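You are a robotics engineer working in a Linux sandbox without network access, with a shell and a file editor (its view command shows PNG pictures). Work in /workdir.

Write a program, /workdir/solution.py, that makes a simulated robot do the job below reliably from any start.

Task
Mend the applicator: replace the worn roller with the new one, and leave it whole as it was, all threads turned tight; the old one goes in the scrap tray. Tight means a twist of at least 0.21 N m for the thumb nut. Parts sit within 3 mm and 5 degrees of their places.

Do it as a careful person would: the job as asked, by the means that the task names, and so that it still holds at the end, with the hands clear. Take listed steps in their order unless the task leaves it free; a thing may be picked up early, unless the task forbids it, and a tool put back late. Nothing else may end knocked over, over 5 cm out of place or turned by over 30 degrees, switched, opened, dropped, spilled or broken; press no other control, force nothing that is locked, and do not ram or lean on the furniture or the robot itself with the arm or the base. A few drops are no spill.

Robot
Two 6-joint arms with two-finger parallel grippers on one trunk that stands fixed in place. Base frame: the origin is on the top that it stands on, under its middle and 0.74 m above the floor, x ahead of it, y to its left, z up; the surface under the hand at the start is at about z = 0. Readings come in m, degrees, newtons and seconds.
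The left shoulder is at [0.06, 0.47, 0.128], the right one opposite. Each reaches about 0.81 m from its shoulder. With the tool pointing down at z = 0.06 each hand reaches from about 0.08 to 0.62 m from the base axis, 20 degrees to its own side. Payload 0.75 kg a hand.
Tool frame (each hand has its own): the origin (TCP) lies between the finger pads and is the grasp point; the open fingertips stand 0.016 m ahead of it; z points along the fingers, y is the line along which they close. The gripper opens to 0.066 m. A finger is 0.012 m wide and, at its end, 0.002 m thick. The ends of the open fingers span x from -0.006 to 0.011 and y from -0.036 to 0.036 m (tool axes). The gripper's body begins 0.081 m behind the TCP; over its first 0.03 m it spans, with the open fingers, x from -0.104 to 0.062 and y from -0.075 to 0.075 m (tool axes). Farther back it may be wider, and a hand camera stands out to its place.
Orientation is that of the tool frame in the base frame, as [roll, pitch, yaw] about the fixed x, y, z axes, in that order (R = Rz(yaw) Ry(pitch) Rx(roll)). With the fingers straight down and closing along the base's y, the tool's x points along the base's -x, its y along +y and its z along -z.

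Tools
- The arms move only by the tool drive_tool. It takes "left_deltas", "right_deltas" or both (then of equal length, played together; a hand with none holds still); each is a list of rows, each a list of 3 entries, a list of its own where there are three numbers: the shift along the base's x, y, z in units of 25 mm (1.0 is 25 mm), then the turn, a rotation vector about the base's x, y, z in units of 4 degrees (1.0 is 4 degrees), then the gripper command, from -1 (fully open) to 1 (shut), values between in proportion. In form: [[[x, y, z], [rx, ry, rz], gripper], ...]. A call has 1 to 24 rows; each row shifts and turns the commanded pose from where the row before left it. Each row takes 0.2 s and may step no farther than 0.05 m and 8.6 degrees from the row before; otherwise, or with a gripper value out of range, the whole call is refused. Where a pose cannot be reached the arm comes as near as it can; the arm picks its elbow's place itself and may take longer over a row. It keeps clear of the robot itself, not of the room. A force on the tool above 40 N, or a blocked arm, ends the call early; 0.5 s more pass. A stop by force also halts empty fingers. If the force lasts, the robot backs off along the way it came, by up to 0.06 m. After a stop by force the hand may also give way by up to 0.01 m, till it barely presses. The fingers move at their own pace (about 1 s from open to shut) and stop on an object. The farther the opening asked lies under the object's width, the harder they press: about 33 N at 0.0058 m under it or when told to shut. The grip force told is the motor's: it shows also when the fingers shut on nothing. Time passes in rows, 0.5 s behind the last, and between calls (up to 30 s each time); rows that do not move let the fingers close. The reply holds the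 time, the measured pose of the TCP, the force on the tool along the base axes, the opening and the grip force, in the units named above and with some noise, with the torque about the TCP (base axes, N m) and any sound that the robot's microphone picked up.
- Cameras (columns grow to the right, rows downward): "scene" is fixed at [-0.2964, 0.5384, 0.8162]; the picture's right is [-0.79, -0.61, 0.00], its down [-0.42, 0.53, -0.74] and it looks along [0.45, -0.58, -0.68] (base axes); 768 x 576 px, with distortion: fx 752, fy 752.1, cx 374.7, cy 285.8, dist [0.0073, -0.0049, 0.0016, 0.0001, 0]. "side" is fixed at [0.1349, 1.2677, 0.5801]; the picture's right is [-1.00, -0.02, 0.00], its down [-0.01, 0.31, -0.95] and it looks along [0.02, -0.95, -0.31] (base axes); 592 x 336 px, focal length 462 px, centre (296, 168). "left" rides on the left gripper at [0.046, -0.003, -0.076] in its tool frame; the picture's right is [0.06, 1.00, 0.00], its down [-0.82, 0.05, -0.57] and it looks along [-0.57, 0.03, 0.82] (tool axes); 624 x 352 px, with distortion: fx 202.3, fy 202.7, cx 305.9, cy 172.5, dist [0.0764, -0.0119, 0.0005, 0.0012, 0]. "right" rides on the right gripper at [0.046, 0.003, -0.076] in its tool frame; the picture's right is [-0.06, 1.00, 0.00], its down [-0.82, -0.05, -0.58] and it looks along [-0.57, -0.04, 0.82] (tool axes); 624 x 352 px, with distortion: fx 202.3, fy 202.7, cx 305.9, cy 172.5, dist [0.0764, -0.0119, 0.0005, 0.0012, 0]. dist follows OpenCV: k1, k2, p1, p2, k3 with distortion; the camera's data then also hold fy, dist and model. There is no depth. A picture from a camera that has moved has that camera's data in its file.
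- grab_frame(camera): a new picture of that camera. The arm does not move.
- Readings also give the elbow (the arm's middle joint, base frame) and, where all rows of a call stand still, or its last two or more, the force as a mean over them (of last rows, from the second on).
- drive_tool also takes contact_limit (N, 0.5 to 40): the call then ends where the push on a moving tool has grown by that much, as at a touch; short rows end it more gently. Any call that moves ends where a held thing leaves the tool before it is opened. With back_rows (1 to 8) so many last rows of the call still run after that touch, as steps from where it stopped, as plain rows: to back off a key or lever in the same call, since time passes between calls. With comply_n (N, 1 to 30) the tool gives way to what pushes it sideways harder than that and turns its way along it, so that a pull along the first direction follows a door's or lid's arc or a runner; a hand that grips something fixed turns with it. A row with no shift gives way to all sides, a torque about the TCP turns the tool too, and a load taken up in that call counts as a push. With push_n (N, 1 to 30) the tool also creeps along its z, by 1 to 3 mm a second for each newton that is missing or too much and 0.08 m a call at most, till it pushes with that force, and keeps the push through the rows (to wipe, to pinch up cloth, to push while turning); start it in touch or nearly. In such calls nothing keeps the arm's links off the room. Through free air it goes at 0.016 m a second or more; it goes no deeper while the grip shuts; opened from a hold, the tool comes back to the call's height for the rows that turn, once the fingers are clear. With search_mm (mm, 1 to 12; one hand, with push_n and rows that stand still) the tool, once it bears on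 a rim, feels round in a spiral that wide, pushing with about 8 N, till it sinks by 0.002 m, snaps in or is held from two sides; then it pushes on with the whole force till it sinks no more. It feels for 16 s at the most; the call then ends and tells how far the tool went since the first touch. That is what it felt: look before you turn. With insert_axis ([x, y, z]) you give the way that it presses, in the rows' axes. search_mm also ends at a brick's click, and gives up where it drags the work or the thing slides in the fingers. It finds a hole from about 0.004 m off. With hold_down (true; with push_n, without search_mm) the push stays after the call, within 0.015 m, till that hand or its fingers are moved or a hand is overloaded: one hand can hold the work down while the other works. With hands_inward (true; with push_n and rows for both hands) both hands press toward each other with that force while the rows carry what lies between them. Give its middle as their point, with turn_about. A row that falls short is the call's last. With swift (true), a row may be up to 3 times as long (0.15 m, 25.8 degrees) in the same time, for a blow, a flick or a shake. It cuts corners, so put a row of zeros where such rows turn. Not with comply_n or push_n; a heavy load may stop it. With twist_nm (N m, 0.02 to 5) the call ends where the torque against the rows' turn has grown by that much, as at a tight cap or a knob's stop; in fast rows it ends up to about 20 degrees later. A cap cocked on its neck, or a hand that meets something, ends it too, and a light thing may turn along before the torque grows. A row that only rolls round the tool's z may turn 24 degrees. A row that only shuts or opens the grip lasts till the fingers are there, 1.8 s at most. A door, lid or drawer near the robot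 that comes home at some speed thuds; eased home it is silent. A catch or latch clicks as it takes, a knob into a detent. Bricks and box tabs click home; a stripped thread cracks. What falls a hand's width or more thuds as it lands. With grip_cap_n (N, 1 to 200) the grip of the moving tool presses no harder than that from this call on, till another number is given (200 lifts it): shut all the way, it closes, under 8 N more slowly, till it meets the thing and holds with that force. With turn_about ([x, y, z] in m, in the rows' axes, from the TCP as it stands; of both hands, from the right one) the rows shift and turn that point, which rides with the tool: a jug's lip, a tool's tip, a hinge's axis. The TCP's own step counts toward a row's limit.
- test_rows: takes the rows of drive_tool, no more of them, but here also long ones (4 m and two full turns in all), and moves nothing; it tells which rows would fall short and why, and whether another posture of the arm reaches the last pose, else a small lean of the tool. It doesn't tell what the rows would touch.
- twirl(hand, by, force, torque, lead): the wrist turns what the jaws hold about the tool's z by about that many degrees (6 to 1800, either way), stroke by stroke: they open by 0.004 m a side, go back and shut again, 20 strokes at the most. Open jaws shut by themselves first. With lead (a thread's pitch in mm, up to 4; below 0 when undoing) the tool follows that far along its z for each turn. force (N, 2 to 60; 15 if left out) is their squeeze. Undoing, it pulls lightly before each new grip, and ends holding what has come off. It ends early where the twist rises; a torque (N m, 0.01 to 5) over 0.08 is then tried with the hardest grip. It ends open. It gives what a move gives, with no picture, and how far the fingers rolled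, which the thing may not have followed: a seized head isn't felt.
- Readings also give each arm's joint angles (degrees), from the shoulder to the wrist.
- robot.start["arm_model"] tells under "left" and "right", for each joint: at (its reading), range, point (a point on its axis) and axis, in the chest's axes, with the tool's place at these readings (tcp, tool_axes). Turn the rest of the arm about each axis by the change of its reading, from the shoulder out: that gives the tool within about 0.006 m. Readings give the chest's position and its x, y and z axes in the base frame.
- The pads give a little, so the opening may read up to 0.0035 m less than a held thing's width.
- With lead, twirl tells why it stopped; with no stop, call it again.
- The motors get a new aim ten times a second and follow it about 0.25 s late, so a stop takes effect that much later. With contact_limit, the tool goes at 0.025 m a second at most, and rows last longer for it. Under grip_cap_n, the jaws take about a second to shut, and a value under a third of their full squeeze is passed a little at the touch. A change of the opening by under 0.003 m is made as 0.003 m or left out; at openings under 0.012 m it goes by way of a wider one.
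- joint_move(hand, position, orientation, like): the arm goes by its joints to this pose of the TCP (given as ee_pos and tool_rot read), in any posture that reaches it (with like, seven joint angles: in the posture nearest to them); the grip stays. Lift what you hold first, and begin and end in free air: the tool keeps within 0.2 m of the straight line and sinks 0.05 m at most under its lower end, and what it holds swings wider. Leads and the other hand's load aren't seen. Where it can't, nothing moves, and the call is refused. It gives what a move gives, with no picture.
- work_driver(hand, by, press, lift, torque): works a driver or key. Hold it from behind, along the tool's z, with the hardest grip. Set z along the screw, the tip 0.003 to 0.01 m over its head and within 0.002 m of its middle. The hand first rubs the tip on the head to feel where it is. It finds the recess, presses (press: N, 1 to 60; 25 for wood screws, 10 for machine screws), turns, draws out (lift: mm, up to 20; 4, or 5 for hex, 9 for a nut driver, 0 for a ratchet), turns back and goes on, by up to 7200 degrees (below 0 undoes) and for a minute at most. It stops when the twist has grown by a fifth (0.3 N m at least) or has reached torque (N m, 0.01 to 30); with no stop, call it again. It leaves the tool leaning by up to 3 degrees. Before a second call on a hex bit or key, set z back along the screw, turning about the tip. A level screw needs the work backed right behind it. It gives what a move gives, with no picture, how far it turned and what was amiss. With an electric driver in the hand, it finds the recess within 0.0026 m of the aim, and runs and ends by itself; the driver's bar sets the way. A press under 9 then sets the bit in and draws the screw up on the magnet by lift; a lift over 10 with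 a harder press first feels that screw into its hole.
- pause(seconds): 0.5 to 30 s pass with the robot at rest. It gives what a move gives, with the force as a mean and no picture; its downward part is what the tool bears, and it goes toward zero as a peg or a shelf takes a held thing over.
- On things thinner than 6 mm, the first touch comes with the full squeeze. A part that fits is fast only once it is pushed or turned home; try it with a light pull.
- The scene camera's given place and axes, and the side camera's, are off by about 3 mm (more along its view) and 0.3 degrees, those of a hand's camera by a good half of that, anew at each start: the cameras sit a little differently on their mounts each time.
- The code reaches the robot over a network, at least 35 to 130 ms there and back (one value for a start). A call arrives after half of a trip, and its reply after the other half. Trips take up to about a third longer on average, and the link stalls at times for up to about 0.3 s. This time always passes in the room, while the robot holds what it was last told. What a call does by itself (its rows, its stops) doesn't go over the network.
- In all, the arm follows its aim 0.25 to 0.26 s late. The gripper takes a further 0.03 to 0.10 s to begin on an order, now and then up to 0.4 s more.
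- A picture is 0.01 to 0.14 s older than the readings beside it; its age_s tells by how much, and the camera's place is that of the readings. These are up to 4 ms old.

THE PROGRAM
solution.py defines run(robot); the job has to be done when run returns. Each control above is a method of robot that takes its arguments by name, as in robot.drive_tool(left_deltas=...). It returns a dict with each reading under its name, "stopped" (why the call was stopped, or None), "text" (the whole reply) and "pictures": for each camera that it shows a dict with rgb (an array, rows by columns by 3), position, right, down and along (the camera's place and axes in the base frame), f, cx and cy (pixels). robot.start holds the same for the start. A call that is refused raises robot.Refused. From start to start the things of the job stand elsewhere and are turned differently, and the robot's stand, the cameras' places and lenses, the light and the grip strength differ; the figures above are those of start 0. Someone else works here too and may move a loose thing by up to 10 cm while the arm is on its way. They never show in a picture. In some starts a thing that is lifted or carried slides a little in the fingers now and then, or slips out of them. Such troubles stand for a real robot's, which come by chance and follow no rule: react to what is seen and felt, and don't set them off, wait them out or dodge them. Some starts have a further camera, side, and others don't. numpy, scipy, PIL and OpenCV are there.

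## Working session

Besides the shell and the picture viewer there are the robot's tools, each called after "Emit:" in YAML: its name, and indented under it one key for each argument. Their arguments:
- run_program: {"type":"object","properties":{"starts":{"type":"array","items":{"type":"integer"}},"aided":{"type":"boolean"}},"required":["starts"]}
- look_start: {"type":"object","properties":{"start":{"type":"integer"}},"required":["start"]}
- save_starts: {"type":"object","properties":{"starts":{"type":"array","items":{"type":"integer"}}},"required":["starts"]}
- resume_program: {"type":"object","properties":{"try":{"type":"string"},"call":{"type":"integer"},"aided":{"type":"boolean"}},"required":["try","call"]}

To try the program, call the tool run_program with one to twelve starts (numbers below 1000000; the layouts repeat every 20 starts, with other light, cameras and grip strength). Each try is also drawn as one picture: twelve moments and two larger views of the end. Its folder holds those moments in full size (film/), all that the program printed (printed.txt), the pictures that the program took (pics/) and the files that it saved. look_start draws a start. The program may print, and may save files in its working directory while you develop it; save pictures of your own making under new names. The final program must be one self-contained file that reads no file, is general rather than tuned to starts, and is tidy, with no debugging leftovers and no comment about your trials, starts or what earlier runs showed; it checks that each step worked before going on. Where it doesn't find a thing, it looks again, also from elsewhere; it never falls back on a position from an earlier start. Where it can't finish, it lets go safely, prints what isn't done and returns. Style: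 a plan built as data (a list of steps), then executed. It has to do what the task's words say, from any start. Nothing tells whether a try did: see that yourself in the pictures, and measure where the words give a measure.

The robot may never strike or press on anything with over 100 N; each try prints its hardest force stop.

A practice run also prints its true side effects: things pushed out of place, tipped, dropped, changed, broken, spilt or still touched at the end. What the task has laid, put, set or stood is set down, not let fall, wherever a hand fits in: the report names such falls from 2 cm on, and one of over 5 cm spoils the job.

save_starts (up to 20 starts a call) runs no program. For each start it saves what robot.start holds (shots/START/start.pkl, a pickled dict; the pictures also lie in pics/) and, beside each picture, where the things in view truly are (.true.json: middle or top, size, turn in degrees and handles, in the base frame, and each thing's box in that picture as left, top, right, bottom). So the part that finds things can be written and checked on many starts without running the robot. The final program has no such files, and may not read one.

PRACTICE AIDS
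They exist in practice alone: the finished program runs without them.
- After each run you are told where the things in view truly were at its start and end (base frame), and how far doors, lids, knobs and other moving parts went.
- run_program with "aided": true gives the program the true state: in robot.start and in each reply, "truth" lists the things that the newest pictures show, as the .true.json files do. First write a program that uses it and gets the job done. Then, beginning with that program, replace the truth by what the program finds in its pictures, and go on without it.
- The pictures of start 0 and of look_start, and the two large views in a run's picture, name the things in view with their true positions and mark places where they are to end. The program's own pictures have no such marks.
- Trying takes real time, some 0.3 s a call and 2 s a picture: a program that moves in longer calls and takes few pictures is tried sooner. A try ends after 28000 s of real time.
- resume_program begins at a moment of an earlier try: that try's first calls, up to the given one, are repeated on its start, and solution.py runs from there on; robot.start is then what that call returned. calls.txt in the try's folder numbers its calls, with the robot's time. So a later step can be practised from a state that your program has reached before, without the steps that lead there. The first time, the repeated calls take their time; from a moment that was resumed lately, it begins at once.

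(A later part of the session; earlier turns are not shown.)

```bash
cd /workdir && ls && cat src/order.txt && cat build.py && wc -l src/*.py && cat src/a_head.py src/b_geom.py src/b2_model.py
```

```text
__pycache__
an1.py
an2.py
build.py
dev0.py
exp1.py
exp2.py
exp3.py
exp4.py
fing.py
fing2.py
geo.pkl
geo0.py
geofit.py
harness.py
kin0.py
lib.py
lib_v0.py
mont.py
mount.pkl
pics
runs
shots
solution.py
src
src_v0
start0
t1.py
t2.py
tints.py
v5.pkl
view
a_head b_geom b2_model c_view d_hand
import glob,sys
def build(out='/workdir/lib.py'):
    open(out,'w').write(''.join(open(f).read() for f in ORDER()).rstrip('\n')+'\n')
def ORDER():
    return ['/workdir/src/'+n+'.py' for n in open('/workdir/src/order.txt').read().split()]
if __name__=='__main__': build(*sys.argv[1:])
   13 src/a_head.py
   97 src/b2_model.py
  201 src/b_geom.py
  246 src/c_view.py
  279 src/d_hand.py
  836 total
"""Replace the worn roller of a tape applicator.

The arms' own readings are off by millimetres and degrees, so every hand
position that matters is measured in the hand camera, by fitting solid models
of the applicator and its parts to the picture.  All lengths are in metres.
"""
from dataclasses import dataclass, field

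import cv2
import numpy as np
from scipy.optimize import least_squares
from scipy.spatial.transform import Rotation


# ---------------------------------------------------------------- poses

UP = np.array([0.0, 0.0, 1.0])
MM_DEGREES = np.array([1e-3, 1e-3, 1e-3, 1.0, 1.0, 1.0])


def pose(position=(0, 0, 0), axes=None):
    matrix = np.eye(4)
    matrix[:3, 3] = position
    if axes is not None:
        matrix[:3, :3] = axes
    return matrix


def turn(vector):
    """The rotation matrix of a rotation vector in degrees."""
    return Rotation.from_rotvec(vector, degrees=True).as_matrix()


def turn_vector(axes):
    return Rotation.from_matrix(axes).as_rotvec(degrees=True)


def upright(position, yaw=0.0):
    return pose(position, turn([0, 0, yaw]))


def inverse(matrix):
    return pose(-matrix[:3, :3].T @ matrix[:3, 3], matrix[:3, :3].T)


def carry(matrix, points):
    return np.asarray(points, float) @ matrix[:3, :3].T + matrix[:3, 3]


def nudge(step):
    """The pose of a shift (m) and a rotation vector (degrees)."""
    return pose(step[:3], turn(step[3:]))


def shifted(matrix, step):
    """A pose moved by a shift and a turn about its own origin, both in base axes."""
    return pose(matrix[:3, 3] + step[:3], turn(step[3:]) @ matrix[:3, :3])


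def gap(goal, matrix):
    """The step for which shifted(matrix, step) is goal."""
    return np.r_[goal[:3, 3] - matrix[:3, 3], turn_vector(goal[:3, :3] @ matrix[:3, :3].T)]


def raised(matrix, height):
    return pose((0, 0, height)) @ matrix


def spun(matrix, angle):
    """A pose turned about the vertical through its origin."""
    return shifted(matrix, np.r_[0, 0, 0, 0, 0, angle])


def apart(first, second):
    return np.linalg.norm(first[:3, 3] - second[:3, 3])


def yaw_of(matrix):
    return np.degrees(np.arctan2(-matrix[0, 1], matrix[1, 1]))


def tilt_of(matrix):
    return np.degrees(np.arccos(np.clip(matrix[2, 2], -1, 1)))


def wrap(angle, period=360.0):
    return (angle + period / 2) % period - period / 2


def unit(vectors):
    return vectors / np.maximum(np.linalg.norm(vectors, axis=-1, keepdims=True), 1e-12)


# ---------------------------------------------------------------- solid models

@dataclass
class Solid:
    """An upright cylinder (centre, radius) or convex prism (corners, anticlockwise)."""
    tint: str
    low: float
    high: float
    centre: tuple = (0.0, 0.0)
    radius: float = 0.0
    corners: np.ndarray = None
    sharp: bool = True      # whether its outline is exact enough to be measured

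    def sides(self):
        run = np.roll(self.corners, -1, axis=0) - self.corners
        return run, unit(run[:, ::-1] * [1, -1])

    def distance(self, points):
        """How far the points lie outside the solid; below zero within it."""
        if self.corners is None:
            aside = np.linalg.norm(points[..., :2] - self.centre, axis=-1) - self.radius
        else:
            outward = self.sides()[1]
            aside = (points[..., :2] @ outward.T - (self.corners * outward).sum(1)).max(-1)
        return np.maximum(aside, np.maximum(self.low - points[..., 2], points[..., 2] - self.high))

    def hit(self, eye, rays):
        """How far each ray goes before it meets the solid (inf if never)."""
        with np.errstate(divide="ignore", invalid="ignore"):
            ends = (np.array([[self.low], [self.high]]) - eye[2]) / rays[:, 2]
            near, far = ends.min(0), ends.max(0)
            if self.corners is None:
                offset = eye[:2] - self.centre
                a, b = (rays[:, :2] ** 2).sum(1), rays[:, :2] @ offset
                root = np.sqrt(b * b - a * (offset @ offset - self.radius ** 2))
                near, far = np.maximum(near, (-b - root) / a), np.minimum(far, (-b + root) / a)
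            else:
                outward = self.sides()[1]
                speed = rays[:, :2] @ outward.T
                reach = ((self.corners - eye[:2]) * outward).sum(1) / speed
                near = np.maximum(near, np.where(speed < 0, reach, -np.inf).max(1))
                far = np.minimum(far, np.where(speed >= 0, reach, np.inf).min(1))
            return np.where((near <= far) & (near > 0), near, np.inf)

    def outline(self, eye, spacing):
        """Points on the silhouette as seen from eye, and its direction at each."""
        if self.corners is None:
            count = max(12, int(2 * np.pi * self.radius / spacing))
            angles = np.arange(count) * 2 * np.pi / count
            outward = np.c_[np.cos(angles), np.sin(angles)]
            rim = self.centre + self.radius * outward
            offset = eye[:2] - self.centre
            spread = np.arccos(min(1.0, self.radius / max(np.hypot(*offset), 1e-9)))
            angles = np.arctan2(offset[1], offset[0]) + np.array([-spread, spread])
            posts = self.centre + self.radius * np.c_[np.cos(angles), np.sin(angles)]
            posts = posts if spread > 0 else posts[:0]
        else:
            run, normals = self.sides()
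            counts = (np.linalg.norm(run, axis=1) / spacing).astype(int)
            side = np.repeat(np.arange(len(run)), counts)
            share = np.concatenate([(np.arange(n) + 0.5) / max(n, 1) for n in counts])
            rim, outward = self.corners[side] + share[:, None] * run[side], normals[side]
            seen = ((eye[:2] - self.corners) * normals).sum(1) > 0
            posts = self.corners[seen != np.roll(seen, 1)]
        seen = ((eye[:2] - rim) * outward).sum(1) > 0
        along = np.c_[-outward[:, 1], outward[:, 0], np.zeros(len(rim))]
        points, directions = [], []
        for height, face_seen in ((self.high, eye[2] > self.high), (self.low, eye[2] < self.low)):
            keep = seen != face_seen
            points.append(np.c_[rim[keep], np.full(keep.sum(), height)])
            directions.append(along[keep])
        heights = np.arange(self.low + spacing / 2, self.high, spacing)
        for post in posts:
            points.append(np.c_[np.tile(post, (len(heights), 1)), heights])
            directions.append(np.tile(UP, (len(heights), 1)))
        return np.vstack(points), np.vstack(directions)


def block(tint, low, high, xs, ys, sharp=True):
    corners = [(xs[0], ys[0]), (xs[1], ys[0]), (xs[1], ys[1]), (xs[0], ys[1])]
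    return Solid(tint, low, high, corners=np.array(corners), sharp=sharp)


def mark(tint, height, centre, radius, sharp=True):
    """A round hole or inlay, as a flat disc on the face that bears it."""
    return Solid(tint, height - 1e-5, height + 1e-5, centre, radius, sharp=sharp)


@dataclass(eq=False)
class Body:
    solids: list
    pose: np.ndarray

    def extent(self):
        """How far it reaches from its origin along x, y and z."""
        return np.max([np.r_[np.abs(solid.centre) + solid.radius if solid.corners is None
                             else np.abs(solid.corners).max(0), solid.high] for solid in self.solids], axis=0)

    def distance(self, points):
        local = carry(inverse(self.pose), points)
        return np.min([solid.distance(local) for solid in self.solids], axis=0)


def clearance(bodies, points):
    return np.min([body.distance(points) for body in bodies], axis=0)


def cast(bodies, eye, rays):
    """For each ray the distance to what it meets first, and that thing's tint and body."""
    with np.errstate(divide="ignore"):
        depth = np.where(rays[:, 2] < 0, -eye[2] / rays[:, 2], 9.0)
    tints, owner = np.full(len(rays), TINT_NUMBER["table"]), np.full(len(rays), -1)
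    for number, body in enumerate(bodies):
        local_eye, local_rays = carry(inverse(body.pose), eye), rays @ body.pose[:3, :3]
        depth_before = depth.copy()
        for solid in body.solids:
            distance = solid.hit(local_eye, local_rays)
            nearer = distance < depth + np.where((owner < 0) & (depth == depth_before), 0.02, 0.0)
            depth[nearer], tints[nearer], owner[nearer] = distance[nearer], TINT_NUMBER[solid.tint], number
    return depth, tints, owner


# ---------------------------------------------------------------- what the things look like

TINTS = {   # brightness, warmth and greenness relative to the table, and the spread of each
    "table": ((-0.05, 0.0, 0.0), (0.3, 0.022, 0.013)),
    "board": ((-0.85, -0.068, -0.017), (0.25, 0.028, 0.015)),
    "grey": ((-0.25, -0.076, -0.02), (0.35, 0.028, 0.015)),
    "dark": ((-1.25, -0.055, -0.017), (0.45, 0.035, 0.015)),
    "hole": ((-2.0, -0.08, -0.02), (0.7, 0.15, 0.04)),
    "blue": ((-0.55, -0.31, -0.063), (0.5, 0.08, 0.022)),
    "yellow": ((-0.3, 0.21, 0.083), (0.3, 0.06, 0.03)),
    "orange": ((-0.65, 0.44, -0.05), (0.5, 0.075, 0.025)),
    "white": ((0.2, -0.02, -0.019), (0.3, 0.05, 0.018)),
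    "steel": ((-0.6, -0.07, -0.02), (0.7, 0.04, 0.018)),
    "brass": ((-1.0, 0.27, 0.048), (0.5, 0.09, 0.025)),
    "brown": ((-1.3, 0.135, 0.004), (0.5, 0.055, 0.02)),
    "red": ((-0.85, 0.31, -0.17), (0.45, 0.1, 0.05)),
}
TINT_NUMBER = {name: number for number, name in enumerate(TINTS)}
TINT_MEAN, TINT_SPREAD = np.array(list(TINTS.values()), np.float32).transpose(1, 0, 2)
SHADE_WEIGHT = np.array([1.0, 4.0, 4.0], np.float32)
EDGE_NOISE = 0.7    # pixels

STUD_Y, PIN_Y = 0.115, 0.06             # from the middle of the applicator, along its row of pins
ROLLER_SEAT, PLATE_SEAT, NUT_SEAT = 0.019, 0.078, 0.088
PIN_TOP, STUD_TOP = 0.086, 0.096
THREAD_PITCH = 0.00125


@dataclass
class Kind:
    """A sort of thing: its solids, with the origin under its middle, and how it is held."""
    solids: list
    tint: str               # the colour by which it is sought
    size: tuple
    round: bool = False
    hold: float = 0.0       # height of the tool point over its foot

    def footprint(self):
        """Points along its foot, and how far it reaches out beyond them."""
        radius = min(self.size[:2]) / 2
        along = np.linspace(-1, 1, 1 if self.round else 13)[:, None] * (0, self.size[1] / 2 - radius / 2, 0)
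        return along * (not self.round), radius


def roller_kind(tint):
    solids = [Solid(tint, 0.0, 0.056, radius=0.0206), mark("white", 0.056, (0.0, 0.0), 0.0115),
              mark("hole", 0.05602, (0.0, 0.0), 0.0055)]
    return Kind(solids, tint, (0.042, 0.042, 0.056), round=True, hold=0.044)


ROLLER, WORN_ROLLER = roller_kind("orange"), roller_kind("brown")
NUT = Kind([Solid("dark", 0.0, 0.006, radius=0.009, sharp=False), Solid("dark", 0.006, 0.018, radius=0.0152),
            mark("hole", 0.018, (0.0, 0.0), 0.004)], "dark", (0.031, 0.031, 0.018), round=True, hold=0.0205)
PLATE = Kind([block("blue", 0.0, 0.01, (-0.02, 0.02), (-0.135, 0.135)),
              *[mark("hole", 0.01, (0.0, y), 0.0056) for y in (-PIN_Y, 0.0, PIN_Y)],
              *[mark("hole", 0.01, (0.0, y), 0.0046, sharp=False) for y in (-STUD_Y, STUD_Y)]],
             "blue", (0.04, 0.27, 0.01), hold=0.0175)
TRAY_FLOOR = 0.004
TRAY = Kind([block("red", 0.0, TRAY_FLOOR, (-0.06, 0.06), (-0.065, 0.065)),
             *[block("red", 0.0, 0.035, xs, (-0.065, 0.065)) for xs in ((-0.06, -0.056), (0.056, 0.06))],
             *[block("red", 0.0, 0.035, (-0.06, 0.06), ys) for ys in ((-0.065, -0.061), (0.061, 0.065))]],
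            "red", (0.12, 0.13, 0.035))
FRAME = [
    block("board", 0.0, 0.012, (-0.0443, 0.1446), (-0.1594, 0.1594)),
    block("board", 0.0, 0.0045, (0.0186, 0.0421), (-0.1819, 0.1819)),
    block("yellow", 0.012, 0.0122, (-0.0424, -0.028), (-0.0752, 0.0752)),
    Solid("grey", 0.012, 0.0167, corners=np.array(
        [(-0.0247, -0.139), (0.031, -0.139), (0.135, -0.0749), (0.135, 0.0202), (0.0605, 0.139), (-0.0247, 0.139)])),
    Solid("blue", 0.0167, 0.0216, (0.0881, -0.028), 0.0438),
    Solid("blue", 0.0216, 0.063, (0.0881, -0.028), 0.0356),
    Solid("dark", 0.063, 0.0738, (0.0881, -0.028), 0.0107),
    Solid("brass", ROLLER_SEAT, ROLLER_SEAT + 0.056, (0.0, 0.0), 0.0105, sharp=False),
    *[Solid("steel", 0.0167, PLATE_SEAT, (0.0, y), 0.008, sharp=False) for y in (-STUD_Y, STUD_Y)],
    *[Solid("steel", PLATE_SEAT, STUD_TOP, (0.0, y), 0.004, sharp=False) for y in (-STUD_Y, STUD_Y)],
    *[Solid("steel", 0.0167, PIN_TOP, (0.0, y), 0.005, sharp=False) for y in (-PIN_Y, 0.0, PIN_Y)],
]

TRUNK = [Solid("grey", 0.0, 0.04, radius=0.047, sharp=False), Solid("dark", 0.04, 0.075, radius=0.04, sharp=False),
         Solid("dark", 0.075, 0.7, radius=0.022, sharp=False)]
ARM_BASE = [Solid("dark", 0.0, 0.015, radius=0.1, sharp=False), Solid("dark", 0.015, 0.16, radius=0.055, sharp=False),
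            block("dark", 0.0, 0.05, (-0.19, -0.05), (-0.06, 0.06), sharp=False)]

# The outline of the finger on the tool's +y side, with y counted from its pad; its second to
# fourth sides are exact, the rest only covers what the finger hides.
FINGER = np.array([(0.022, 0.09, -0.043), (0.0168, 0.024, -0.0305), (0.0084, 0.0, 0.016), (-0.002, 0.0, 0.016),
                   (-0.0288, 0.0075, -0.058), (-0.029, 0.2, -0.06)])
FINGER_REACH = 0.016    # from the tool point to the fingertips


def gripper_points(opening):
    """Points on the fingers and the gripper's body, in the tool frame."""
    fingers = [(x, side * (opening / 2 + y), FINGER_REACH - rise)
               for rise in (0.0, 0.012, 0.025, 0.04, 0.055, 0.075) for side in (-1, 1)
               for x in np.linspace(-0.006 - 0.33 * rise, 0.011 + 0.15 * rise, 3) for y in (0.0, 0.003 + 0.42 * rise)]
    body = [(x, y, -0.081) for x in np.linspace(-0.104, 0.062, 9) for y in np.linspace(-0.075, 0.075, 7)]
    return np.array(fingers + body)
```

```bash
cd /workdir && cat src/c_view.py
```

```text
# ---------------------------------------------------------------- pictures

class Lens:
    """Maps between points in a camera's own frame and its pixels."""

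    def __init__(self, picture):
        self.focal = np.array([picture["f"], picture.get("fy", picture["f"])])
        self.middle = np.array([picture["cx"], picture["cy"]]) - 0.5
        self.bend = np.asarray(picture.get("dist", np.zeros(5)), float)
        self.size = np.array(picture["rgb"].shape[1::-1])

    def distort(self, flat):
        k1, k2, p1, p2 = self.bend[:4]
        x, y = flat[..., 0], flat[..., 1]
        r2 = np.minimum(x * x + y * y, 4.5)
        gain = 1 + k1 * r2 + k2 * r2 * r2
        return np.stack([x * gain + 2 * p1 * x * y + p2 * (r2 + 2 * x * x),
                         y * gain + 2 * p2 * x * y + p1 * (r2 + 2 * y * y)], -1)

    def project(self, points):
        flat = np.clip(points[..., :2] / np.maximum(points[..., 2:], 1e-4), -8, 8)
        return self.distort(flat) * self.focal + self.middle

    def rays(self, pixels):
        goal = (np.asarray(pixels, float) - self.middle) / self.focal
        flat = goal.copy()
        for _ in range(8):
            flat += 0.9 * (goal - self.distort(flat))
        return unit(np.concatenate([flat, np.ones_like(flat[..., :1])], -1))


def stated_pose(picture):
    axes = np.array([picture["right"], picture["down"], picture["along"]], float).T
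    return pose(picture["position"], Rotation.from_matrix(axes).as_matrix())


def sample(image, pixels):
    """The image's values at pixels of any array shape, interpolated."""
    flat = np.asarray(pixels, np.float32).reshape(-1, 2)
    padded = np.resize(flat, (len(flat) // 1024 + 1, 1024, 2))
    values = cv2.remap(image, padded, None, cv2.INTER_LINEAR, borderMode=cv2.BORDER_REPLICATE)
    return values.reshape(-1, *image.shape[2:])[:len(flat)].reshape(pixels.shape[:-1] + image.shape[2:])


def shades(colours):
    """Brightness, warmth and greenness of colours that are given relative to the table's."""
    red, green, blue = np.moveaxis(np.asarray(colours, np.float32), -1, 0)
    total = red + green + blue + 0.15
    return np.stack([np.log(total / 3.15), (red - blue) / total, (green - (red + blue) / 2) / total], -1)


def likeness(shade, tints):
    """From 0 to 1, how well shades match the numbered tints."""
    return np.exp(-0.5 * (((shade - TINT_MEAN[tints]) / TINT_SPREAD[tints]) ** 2).sum(-1))


@dataclass
class Fit:
    """How well a picture bears out a fitted pose."""
    edges: int = 0          # outline points that were found
    share: float = 0.0      # their share of those that should show
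    doubt: np.ndarray = field(default_factory=lambda: np.eye(6) * 1e6)     # covariance of the step


class View:
    """One picture, with the best known pose of its camera."""

    def __init__(self, picture, camera, hidden=None):
        self.lens, self.camera = Lens(picture), camera
        self.rgb = picture["rgb"].astype(np.float32)
        self.clear = np.ones(self.rgb.shape[:2], np.float32) if hidden is None else 1 - hidden.astype(np.float32)
        self.clear[[0, -1]] = self.clear[:, [0, -1]] = 0
        self.rgb /= self.table_colour()
        self.shade = shades(cv2.GaussianBlur(self.rgb, (0, 0), 0.6))

    def table_colour(self):
        """The commonest light, sandy colour where the camera looks at the table."""
        pixels = np.mgrid[2:self.lens.size[0]:5, 2:self.lens.size[1]:5].reshape(2, -1).T
        spots = self.on_level(pixels, 0.0)
        colours = sample(cv2.blur(self.rgb, (3, 3)), pixels) + 1
        warmth = (colours[:, 0] + colours[:, 1]) / 2 / colours[:, 2]
        sandy = (warmth > 1.04) & (warmth < 1.7) & (colours[:, 0] < 1.4 * colours[:, 1])
        sandy &= (sample(self.clear, pixels) > 0.9) & (np.abs(spots[:, :2] - (0.17, 0.0)) < (0.24, 0.55)).all(1)
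        colours = np.log(colours[sandy] if sandy.sum() > 30 else colours)
        colours = colours[colours.sum(1) >= np.median(colours.sum(1))]
        middle = np.median(colours, axis=0)
        for _ in range(4):
            offset = colours - middle
            weight = np.exp(-0.5 * (offset.mean(1) / 0.15) ** 2 - 0.5 * (offset.std(1) / 0.03) ** 2) + 1e-9
            middle = weight @ colours / weight.sum()
        return np.exp(middle).astype(np.float32)

    def pixels(self, points):
        return self.lens.project(carry(inverse(self.camera), points))

    def rays(self, pixels):
        return self.lens.rays(pixels) @ self.camera[:3, :3].T

    def on_level(self, pixels, height):
        rays, eye = self.rays(pixels), self.camera[:3, 3]
        return eye + rays * ((height - eye[2]) / np.minimum(rays[..., 2:], -1e-3))

    def shows(self, pixels):
        return sample(self.clear, pixels) > 0.99

    def probe(self, points, bodies):
        """For each point the picture's shade there, the tint that the bodies would show, and whether it is in view."""
        eye, pixels = self.camera[:3, 3], self.pixels(points)
        seen = self.shows(pixels) & ((points - eye) @ self.camera[:3, 2] > 0.02)
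        tints = np.zeros(len(points), int)
        tints[seen] = cast(bodies, eye, unit(points[seen] - eye))[1]
        return sample(self.shade, pixels), tints, seen

    def agreement(self, body, others):
        """The share of the body's visible pixels that have the colours they should."""
        pixels = self.pixels(carry(body.pose, np.mgrid[-1:2:2, -1:2:2, 0:2].reshape(3, -1).T * body.extent()))
        low, high = np.clip([pixels.min(0), pixels.max(0)], 1, self.lens.size - 2)
        pitch = max(1.0, np.sqrt(np.prod(high - low) / 3000))
        pixels = np.mgrid[low[0]:high[0] + 0.1:pitch, low[1]:high[1] + 0.1:pitch].reshape(2, -1).T
        _, tints, owner = cast([body] + others, self.camera[:3, 3], self.rays(pixels))
        own = (owner == 0) & self.shows(pixels)
        return (likeness(sample(self.shade, pixels), tints)[own] > 0.05).sum() / (own.sum() + 10)

    def outline(self, bodies, others):
        """Visible outline points of the bodies, their normals in the picture and the tints on both sides."""
        eye = self.camera[:3, 3]
        points, directions = [np.zeros((0, 3))], [np.zeros((0, 3))]
        for body in bodies:
            local_eye = carry(inverse(body.pose), eye)
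            spacing = np.clip(2.5 * np.linalg.norm(local_eye) / self.lens.focal[0], 0.001, 0.003)
            for solid in body.solids:
                if solid.sharp:
                    found, along = solid.outline(local_eye, spacing)
                    points.append(carry(body.pose, found))
                    directions.append(along @ body.pose[:3, :3].T)
        points, directions = np.vstack(points), np.vstack(directions)
        pixels = self.pixels(points)
        keep = self.shows(pixels) & ((points - eye) @ self.camera[:3, 2] > 0.02)
        points, directions, pixels = points[keep], directions[keep], pixels[keep]
        normals = unit(self.pixels(points + 1e-4 * directions) - pixels)[:, ::-1] * [1, -1]
        probes = pixels + np.array([-2.0, -0.2, 0.2, 2.0])[:, None, None] * normals
        depth, tints, _ = cast(bodies + others, eye, self.rays(probes.reshape(-1, 2)))
        depth, tints = depth.reshape(4, -1), tints.reshape(4, -1)
        keep = (tints[0] == tints[1]) & (tints[2] == tints[3]) & (tints[1] != tints[2])
        keep &= depth[1:3].max(0) > np.linalg.norm(points - eye, axis=1) - 0.002
        keep &= self.shows(probes).all(0)
        return points[keep], normals[keep], tints[0, keep], tints[3, keep]

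    def edges(self, pixels, normals, before, after, reach):
        """Where along each normal the one tint gives way to the other, and how surely."""
        steps = np.arange(-reach - 2, reach + 2.01, 0.5)
        line = pixels[:, None] + steps[:, None] * normals[:, None]
        across = normals[:, None, ::-1] * [0.8, -0.8]
        colours = sum(sample(self.rgb, line + k * across) for k in (-1, 0, 1)) / 3
        slope = np.linalg.norm(colours[:, 2:] - colours[:, :-2], axis=-1)
        left, slope, right = slope[:, 2:-4], slope[:, 3:-3], slope[:, 4:-2]
        shade = shades(colours)
        first, second = shade[:, :-8], shade[:, 8:]
        before, after = before[:, None], after[:, None]
        match = np.sqrt((likeness(first, before) + 0.01) * (likeness(second, after) + 0.01))
        change = ((second - first) * unit(SHADE_WEIGHT * (TINT_MEAN[after] - TINT_MEAN[before])) * SHADE_WEIGHT).sum(-1)
        score = match ** 0.5 * np.clip(change / 0.3, 0, 1) * slope / (slope + 0.08)
        score *= (slope >= left) & (slope > right) & self.shows(line[:, 4:-4])
        best = (score * np.exp(-0.5 * (steps[4:-4] / reach) ** 2)).argmax(1)
        at = np.arange(len(best)), best
        shift = 0.25 * (right[at] - left[at]) / np.maximum(2 * slope[at] - left[at] - right[at], 1e-6)
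        return pixels + (steps[4 + best] + np.clip(shift, -0.3, 0.3))[:, None] * normals, score[at]

    def coarse(self, bodies, others, pivot, spread):
        """The step about the pivot that lays the bodies best over their colours."""
        points = self.outline(bodies, others)[0]
        if len(points) < 8:
            return np.zeros(6)
        pixels = self.pixels(points)
        low, high = np.maximum(pixels.min(0) - 14, 2), np.minimum(pixels.max(0) + 14, self.lens.size - 3)
        pitch = max(1.5, np.sqrt(np.prod(high - low) / 1500))
        pixels = np.mgrid[low[0]:high[0]:pitch, low[1]:high[1]:pitch].reshape(2, -1).T
        rays, eye = self.rays(pixels), self.camera[:3, 3]
        depth, tints, owner = cast(bodies + others, eye, rays)
        own = (owner >= 0) & (owner < len(bodies))
        nearest = np.linalg.norm(pixels[:, None] - self.pixels(points[::3]), axis=-1)
        keep = own | (nearest.min(1) < 14)
        depth = np.where(own, depth, np.linalg.norm(points[::3] - eye, axis=1)[nearest.argmin(1)])
        local = carry(inverse(pivot), eye + rays * depth[:, None])[keep]
        kinds, tints = np.unique(tints[keep], return_inverse=True)
        maps = np.stack([likeness(self.shade, kind) ** 0.5 for kind in kinds]) + 0.02
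        maps = (maps / (maps.sum(0) + 0.05) - 0.3) * self.clear
        weight = np.bincount(tints)[tints] ** -0.5
        weight /= weight.sum()
        to_camera, dice = inverse(self.camera) @ pivot, np.random.default_rng(0)
        middle, scatter = np.zeros(6), np.eye(6)
        for count in (900, 300, 300, 200, 200, 200, 200):
            draws = middle + dice.normal(size=(count, 6)) @ np.linalg.cholesky(scatter).T
            draws[0] = middle
            steps = draws * spread
            moved = local @ (to_camera[:3, :3] @ turn(steps[:, 3:])).transpose(0, 2, 1)
            spots = self.lens.project(moved + carry(to_camera, steps[:, :3])[:, None])
            column, row = np.moveaxis(np.clip(np.rint(spots), 0, self.lens.size - 1).astype(int), -1, 0)
            score = maps[tints, row, column] @ weight - 0.003 * (draws ** 2).sum(1)
            best = draws[np.argsort(-score)[:20]]
            middle, scatter = best[:8].mean(0), 1.3 * np.cov(best.T) + 0.05 * scatter
        return middle * spread

    def fit(self, bodies, others, pivot, spread, search=True, by_camera=False):
        """Move the bodies as one, about the pivot, till their outlines lie on the picture's.

        spread tells how far off they may be, along and about the pivot's axes.  With
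        by_camera the bodies stay where they are, and the camera's pose is corrected instead.
        """
        spread = np.maximum(np.asarray(spread, float), 1e-7)
        camera, places = self.camera, [body.pose for body in bodies]

        def adopt(step):
            motion = pivot @ nudge(step) @ inverse(pivot)
            if by_camera:
                self.camera = inverse(motion) @ camera
            else:
                for body, place in zip(bodies, places):
                    body.pose = motion @ place
            return np.eye(4) if by_camera else motion

        step = self.coarse(bodies, others, pivot, spread) if search else np.zeros(6)
        to_camera, result = inverse(camera) @ pivot, Fit()
        for reach, slack in ((6, 2.0), (4, 1.0), (2.5, 0.6), (2, 0.4)):
            motion = adopt(step)
            points, normals, before, after = self.outline(bodies, others)
            if len(points) < 8:
                break
            found, score = self.edges(self.pixels(points), normals, before, after, reach)
            local, weight = carry(inverse(motion @ pivot), points), np.where(score > 0.08, score, 0.0)

            def misses(trial):
                return ((self.lens.project(carry(to_camera @ nudge(trial), local)) - found) * normals).sum(1)

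            for _ in range(5):
                miss = misses(step)
                slopes = np.stack([misses(step + d) - miss for d in 1e-3 * np.diag(spread)], 1) * 1e3
                trust = weight / (1 + (miss / slack) ** 2) ** 2 / EDGE_NOISE ** 2
                sureness = slopes.T @ (slopes * trust[:, None]) + np.eye(6)
                step = step - spread * np.linalg.solve(sureness, slopes.T @ (trust * miss) + step / spread)
            good = (weight > 0) & (np.abs(misses(step)) < 1.0)
            result = Fit(int(good.sum()), good.mean(), np.linalg.inv(sureness) * np.outer(spread, spread))
        adopt(step)
        return result
```

```bash
cd /workdir && cat src/d_hand.py && cat harness.py
```

```text
# ---------------------------------------------------------------- one arm

FULL_OPENING, SHUT = 0.066, 0.0
ROW_SHIFT, ROW_TURN, MOST_ROWS = 0.025, 4.0, 24
STILL = np.zeros(6)


class Trouble(Exception):
    """A step did not go as it should."""


def fingers_down(position, yaw):
    """The tool pointing down; at yaw 0 the fingers close along y and the camera looks toward +x."""
    return pose(position, turn([0, 0, yaw]) @ np.diag([-1.0, 1.0, -1.0]))


class Chain:
    """The arm's joints, from the model that the robot gives."""

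    LEAST_ELBOW = 28.0      # degrees; straighter than this the arm is hard to steer

    def __init__(self, start, side):
        model = start["arm_model"][side]
        chest = pose(start["chest position"], np.array(start["chest axes"]).T)
        self.joints = [n for n, axis in enumerate(model["axis"]) if any(axis)]
        self.rest, self.limits = np.array(model["at"])[self.joints], np.array(model["range"])[self.joints]
        self.points = carry(chest, model["point"])[self.joints]
        self.axes = unit(np.array(model["axis"])[self.joints] @ chest[:3, :3].T)
        self.tool = chest @ pose(model["tcp"], Rotation.from_matrix(np.array(model["tool_axes"]).T).as_matrix())
        self.shoulder = self.points[0, :2]

    def place(self, angles):
        """The tool's pose, and its step for one degree of each joint."""
        motion, points, axes = np.eye(4), [], []
        for point, axis, rotation in zip(self.points, self.axes, turn(self.axes * (angles - self.rest)[:, None])):
            points.append(carry(motion, point))
            axes.append(motion[:3, :3] @ axis)
            motion = motion @ pose(point - rotation @ point, rotation)
        tool = motion @ self.tool
        return tool, np.c_[np.radians(np.cross(axes, tool[:3, 3] - points)), axes].T

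    def bearing(self, tool):
        return np.degrees(np.arctan2(*(tool[:2, 3] - self.shoulder)[::-1]))

    def solve(self, goal):
        """The joint angles for a pose, with the elbow up."""
        swing = wrap(self.bearing(goal) - self.bearing(self.tool))
        angles = np.array([self.rest[0] + swing, 0.0, 90.0, 0.0, 90.0, self.rest[5] + swing])
        angles[5] -= yaw_of(goal) - yaw_of(self.tool)
        for _ in range(30):
            tool, slopes = self.place(angles)
            slopes, miss = slopes / MM_DEGREES[:, None], gap(goal, tool) / MM_DEGREES
            change = np.linalg.solve(slopes.T @ slopes + 0.01 * np.eye(6), slopes.T @ miss)
            angles = angles + change / max(1.0, np.abs(change).max() / 20)
            if np.abs(change).max() < 0.01:
                break
        return wrap(angles)

    def allows(self, goal):
        angles = self.solve(goal)
        within = (angles > self.limits[:, 0] + 5).all() and (angles < self.limits[:, 1] - 5).all()
        return within and angles[2] > self.LEAST_ELBOW and apart(goal, self.place(angles)[0]) < 0.001


class ErrorMap:
    """Learns from pictures how far the tool truly lies from its reading (Gaussian process regression)."""

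    JOINT_OFFSET = np.array([2.0, 1.0, 1.0, 2.5, 2.5, 2.5])
    JOINT_DRIFT = np.array([0.15, 0.25, 0.25, 0.3, 0.3, 0.3])
    JOINT_PLAY = np.array([0.05, 0.05, 0.05, 0.15, 0.15, 0.15])
    POSTURE_RANGE = np.array([40.0, 35.0, 45.0, 40.0, 40.0, 200.0])

    def __init__(self, chain):
        self.chain = chain
        self.places, self.errors = [], np.zeros(0)
        self.relations = self.weights = np.zeros((0, 0))

    def describe(self, angles):
        tool, slopes = self.chain.place(angles)
        return angles, slopes, tool[:3, :3], len(self.places)

    def relation(self, first, second):
        likeness_of_postures = np.exp(-0.5 * (((first[0] - second[0]) / self.POSTURE_RANGE) ** 2).sum())
        joints = self.JOINT_OFFSET ** 2 + self.JOINT_DRIFT ** 2 * likeness_of_postures
        joints = joints + self.JOINT_PLAY ** 2 * np.exp(-abs(first[3] - second[3]) / 4)
        result = first[1] * joints @ second[1].T
        result[:3, :3] += 0.005 ** 2 * np.eye(3) + 0.001 ** 2 * first[2] @ second[2].T
        result[3:, 3:] += 0.3 ** 2 * np.eye(3) + 0.3 ** 2 * first[2] @ second[2].T
        return result

    def relations_to(self, here):
        return np.hstack([np.zeros((6, 0))] + [self.relation(here, place) for place in self.places])

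    def add(self, angles, error, doubt):
        here = self.describe(angles)
        border = self.relations_to(here)
        self.relations = np.block([[self.relations, border.T], [border, self.relation(here, here) + doubt]])
        self.places.append(here)
        self.errors = np.r_[self.errors, error]
        self.weights = np.linalg.inv(self.relations)

    def at(self, angles):
        """The expected step from reading to true pose, and its spread."""
        here = self.describe(angles)
        relations = self.relations_to(here)
        shares = relations @ self.weights
        return shares @ self.errors, np.sqrt(np.abs(np.diag(self.relation(here, here) - shares @ relations.T)))


class Hand:
    """One arm with its gripper and camera.  Poses are true ones unless they are called readings."""

    def __init__(self, robot, side):
        self.robot, self.side = robot, side
        self.chain = Chain(robot.start, side)
        self.errors = ErrorMap(self.chain)
        self.load = self.held = None        # the part that it holds, and that part's pose in the tool frame
        self.note(robot.start)
        self.command, self.opening = self.reading, FULL_OPENING
        picture = robot.start["pictures"][side]
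        self.lens, self.mount = Lens(picture), inverse(self.reading) @ stated_pose(picture)
        self.find_mount(picture)

    def note(self, reply):
        def value(name):
            return np.array(reply[f"{self.side}_{name}"], float)

        self.reading = pose(value("ee_pos"), Rotation.from_euler("xyz", value("tool_rot"), degrees=True).as_matrix())
        self.angles, self.width = value("joint angles")[self.chain.joints], float(value("width"))
        self.force, self.twist = value("force"), value("wrist_torque")[2]
        self.stopped = reply.get("stopped")
        self.update_tool()

    def update_tool(self):
        self.tool = shifted(self.reading, self.errors.at(self.angles)[0])
        if self.load:
            self.load.pose = self.tool @ self.held

    def reading_for(self, goal):
        reading = goal
        for _ in range(2):
            reading = shifted(goal, -self.errors.at(self.chain.solve(reading))[0])
        return reading

    def angles_for(self, goal):
        return self.chain.solve(self.reading_for(goal))

    def reaches(self, goal):
        return self.chain.allows(self.reading_for(goal))

    def wound(self, goal, angle):
        """The goal spun so that the last joint stands at the angle."""
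        return spun(goal, self.angles_for(goal)[5] - angle)

    # -- moving

    def drive(self, steps, **options):
        """Play steps of the commanded pose, one row each.  Without options, any stop is trouble."""
        grip = 1 - 2 * self.opening / FULL_OPENING
        for first in range(0, len(steps), MOST_ROWS):
            batch = steps[first:first + MOST_ROWS]
            rows = [[(step[:3] / ROW_SHIFT).tolist(), (step[3:] / ROW_TURN).tolist(), grip] for step in batch]
            self.note(self.robot.drive_tool(**{f"{self.side}_deltas": rows}, **options))
            for step in batch:
                self.command = shifted(self.command, step)
            if self.stopped or "push_n" in options:
                self.command = self.reading
            if self.stopped and not options:
                raise Trouble(f"the {self.side} hand was {self.stopped}")

    def follow(self, goals, pace=0.03):
        """Go through the poses on straight lines, in rows no longer than pace."""
        steps, command = [], self.command
        for goal in map(self.reading_for, goals):
            step, command = gap(goal, command), goal
            count = int(np.ceil(max(np.linalg.norm(step[:3]) / pace, np.linalg.norm(step[3:]) / 8.4, 1e-9)))
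            steps += [step / count] * count
        self.drive(steps)
        if (np.abs(gap(self.command, self.reading) / MM_DEGREES) > (15, 15, 25, 6, 6, 6)).any():
            raise Trouble(f"the {self.side} hand fell short")

    def swing(self, goal):
        """Go to a pose through free air by the joints, which also makes the commanded pose known."""
        reading = self.reading_for(goal)
        angles = np.zeros(7)
        angles[self.chain.joints] = self.chain.solve(reading)
        self.note(self.robot.joint_move(
            hand=self.side, position=reading[:3, 3].tolist(), like=angles.tolist(),
            orientation=Rotation.from_matrix(reading[:3, :3]).as_euler("xyz", degrees=True).tolist()))
        self.command = reading

    def miss(self, goal):
        """The step to the goal, for the foot of what the hand holds or else for its tool point."""
        point = self.held if self.load else np.eye(4)
        return gap(goal @ point, self.tool @ point)

    def creep(self, goal, stride=0.007, limit=10.0):
        """Go up or down to a pose in short steps that also make up for drift.  False if the way is blocked."""
        way, idle = np.sign(self.miss(goal)[2]), None
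        for _ in range(int(abs(self.miss(goal)[2]) / stride) + 7):
            step, height = self.miss(goal), self.tool[2, 3]
            if way * step[2] < 0.001:
                return True
            step[2] = way * min(stride, 0.8 * way * step[2] + 0.0003)
            self.drive([step * (0.8, 0.8, 1.0, 0.3, 0.3, 0.5)])
            idle = self.force[2] if idle is None else idle
            if way * (idle - self.force[2]) > limit and (self.tool[2, 3] - height) / step[2] < 0.6:
                return False
        return False

    def align(self, goal, slack, lever=0.0):
        """Trim the place on its level, and the yaw by its effect at the lever's end."""
        for _ in range(6):
            step = self.miss(goal)
            aside, swung = np.hypot(*step[:2]), abs(np.radians(step[5])) * lever
            if max(aside, swung) < slack and step[2] < 0.002:
                break
            step[:2] *= 0.8 * (aside > slack / 2)
            step[2] = max(step[2], 0.0)
            step[3:] *= (0.0, 0.0, 0.7 * (swung > slack))
            self.drive([step])

    def set_opening(self, opening):
        self.opening = opening
        self.drive([STILL])

    def roll(self, angle, rise=0.0, pace=23.9, **options):
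        """Turn about the tool's own axis, anticlockwise from above."""
        count = int(np.ceil(abs(angle) / pace))
        self.drive([np.r_[0, 0, rise, -angle * self.command[:3, 2]] / count] * count, **options)

    # -- seeing

    def finger(self, side, shares):
        """Points on one finger's outline in the tool frame; side n of the outline has shares n to n + 1."""
        corners = np.vstack([FINGER, FINGER[:1]])
        points = np.stack([np.interp(shares, np.arange(len(corners)), column) for column in corners.T], -1)
        return (points + (0, self.width / 2, 0)) * (1, side, 1)

    def find_mount(self, picture):
        """Correct the camera's place on the gripper by the outline of the fingers."""
        view = View(picture, stated_pose(picture))
        shares = np.r_[np.linspace(1.25, 1.95, 16), np.linspace(2.15, 2.85, 8), np.linspace(3.03, 3.47, 18)]
        points = np.vstack([self.finger(side, shares) for side in (-1, 1)])
        ahead = np.vstack([self.finger(side, shares + 0.001 * side) for side in (-1, 1)])
        tints = [np.full(len(points), TINT_NUMBER[tint]) for tint in ("table", "dark")]
        start, offset = self.mount, np.zeros(3)

        def pixels(spots, offset):
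            return self.lens.project(carry(inverse(pose(offset * 1e-3) @ start), spots))

        for reach, slack in ((10, 3.0), (6, 1.0), (3, 0.4), (2, 0.3)):
            normals = unit(pixels(ahead, offset) - pixels(points, offset))[:, ::-1] * [1, -1]
            found, score = view.edges(pixels(points, offset), normals, *tints, reach)
            weight = np.sqrt(score) * (score > 0.08)
            offset = least_squares(
                lambda trial: np.r_[((pixels(points, trial) - found) * normals).sum(1) * weight, 0.1 * trial],
                offset, loss="cauchy", f_scale=slack).x
        self.mount = pose(offset * 1e-3) @ start

    def view(self):
        picture = self.robot.grab_frame(camera=self.side)["pictures"][self.side]
        hidden = np.zeros(picture["rgb"].shape[:2], np.uint8)
        for side in (-1, 1):
            outline = carry(inverse(self.mount), self.finger(side, np.arange(0, len(FINGER), 0.125)))
            cv2.fillPoly(hidden, [np.rint(self.lens.project(outline)).astype(np.int32)], 1)
        return View(picture, self.tool @ self.mount, cv2.dilate(hidden, np.ones((5, 5), np.uint8)))

    def sight(self, view, fixed, others):
        """Find the hand's true pose from bodies whose place is known.  False if the picture doesn't tell."""
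        spread = 1.5 * self.errors.at(self.angles)[1] + MM_DEGREES * (1.5, 1.5, 1.5, 0.5, 0.5, 0.5)
        fit = view.fit(fixed, others, pose(self.tool[:3, 3]), spread, by_camera=True)
        sure = fit.edges >= 60 and fit.share >= 0.6
        if sure:
            self.errors.add(self.angles, gap(view.camera @ inverse(self.mount), self.reading), fit.doubt)
            self.update_tool()
        view.camera = self.tool @ self.mount
        return sure
"""dev only: logs all calls, replays an earlier log up to a call."""
import pickle, zlib, numpy as np, time, traceback, os
np.set_printoptions(suppress=True,linewidth=200,precision=4)
def load(run):
    out=[]
    with open(os.path.join(run,'log.pkl'),'rb') as f:
        while True:
            try: out.append(pickle.load(f))
            except EOFError: return out
class Proxy:
    def __init__(s,robot,replay=None,upto=0):
        s.robot=robot; s.Refused=robot.Refused if robot else RuntimeError; s.f=open('log.pkl','wb') if robot else None
        s.old=load(replay)[:upto+1] if replay else []
        s.start=s.old[0][2] if s.old else robot.start
        s.n=0; s.save(('start',{},s.start)); s.last=s.start; s.truth=s.start.get('truth')
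    def save(s,e):
        if s.f: pickle.dump(e,s.f); s.f.flush()
    def __getattr__(s,name):
        def call(**kw):
            s.n+=1
            if s.n<len(s.old):
                n,k,r=s.old[s.n]
                assert n==name,(s.n,n,name)
                kw=k
            else:
                if s.robot is None: raise SystemExit('end of log')
                try: r=getattr(s.robot,name)(**kw)
                except s.Refused as e: r=str(e)
            s.save((name,kw,r))
            if isinstance(r,str): raise s.Refused(r)
            s.last=r
            if r.get('truth'): s.truth=r['truth']
            return r
        return call
    def replaying(s): return s.n+1<len(s.old)
    def tell(s,*names):
        t=s.truth['things'] if isinstance(s.truth,dict) else s.truth
        print('   truth',[(x['name'],x['centre'],x['yaw'],x['tilt']) for x in t if 'centre' in x and any(n in x['name'] for n in names)])
def extra(r):
    import re
    return ' | '.join(l for l in r['text'].split('\n') if not re.match(r'(left_|right_(ee|tool|force|wrist|width|grip|joint|elbow)|chest|clock)',l))
```

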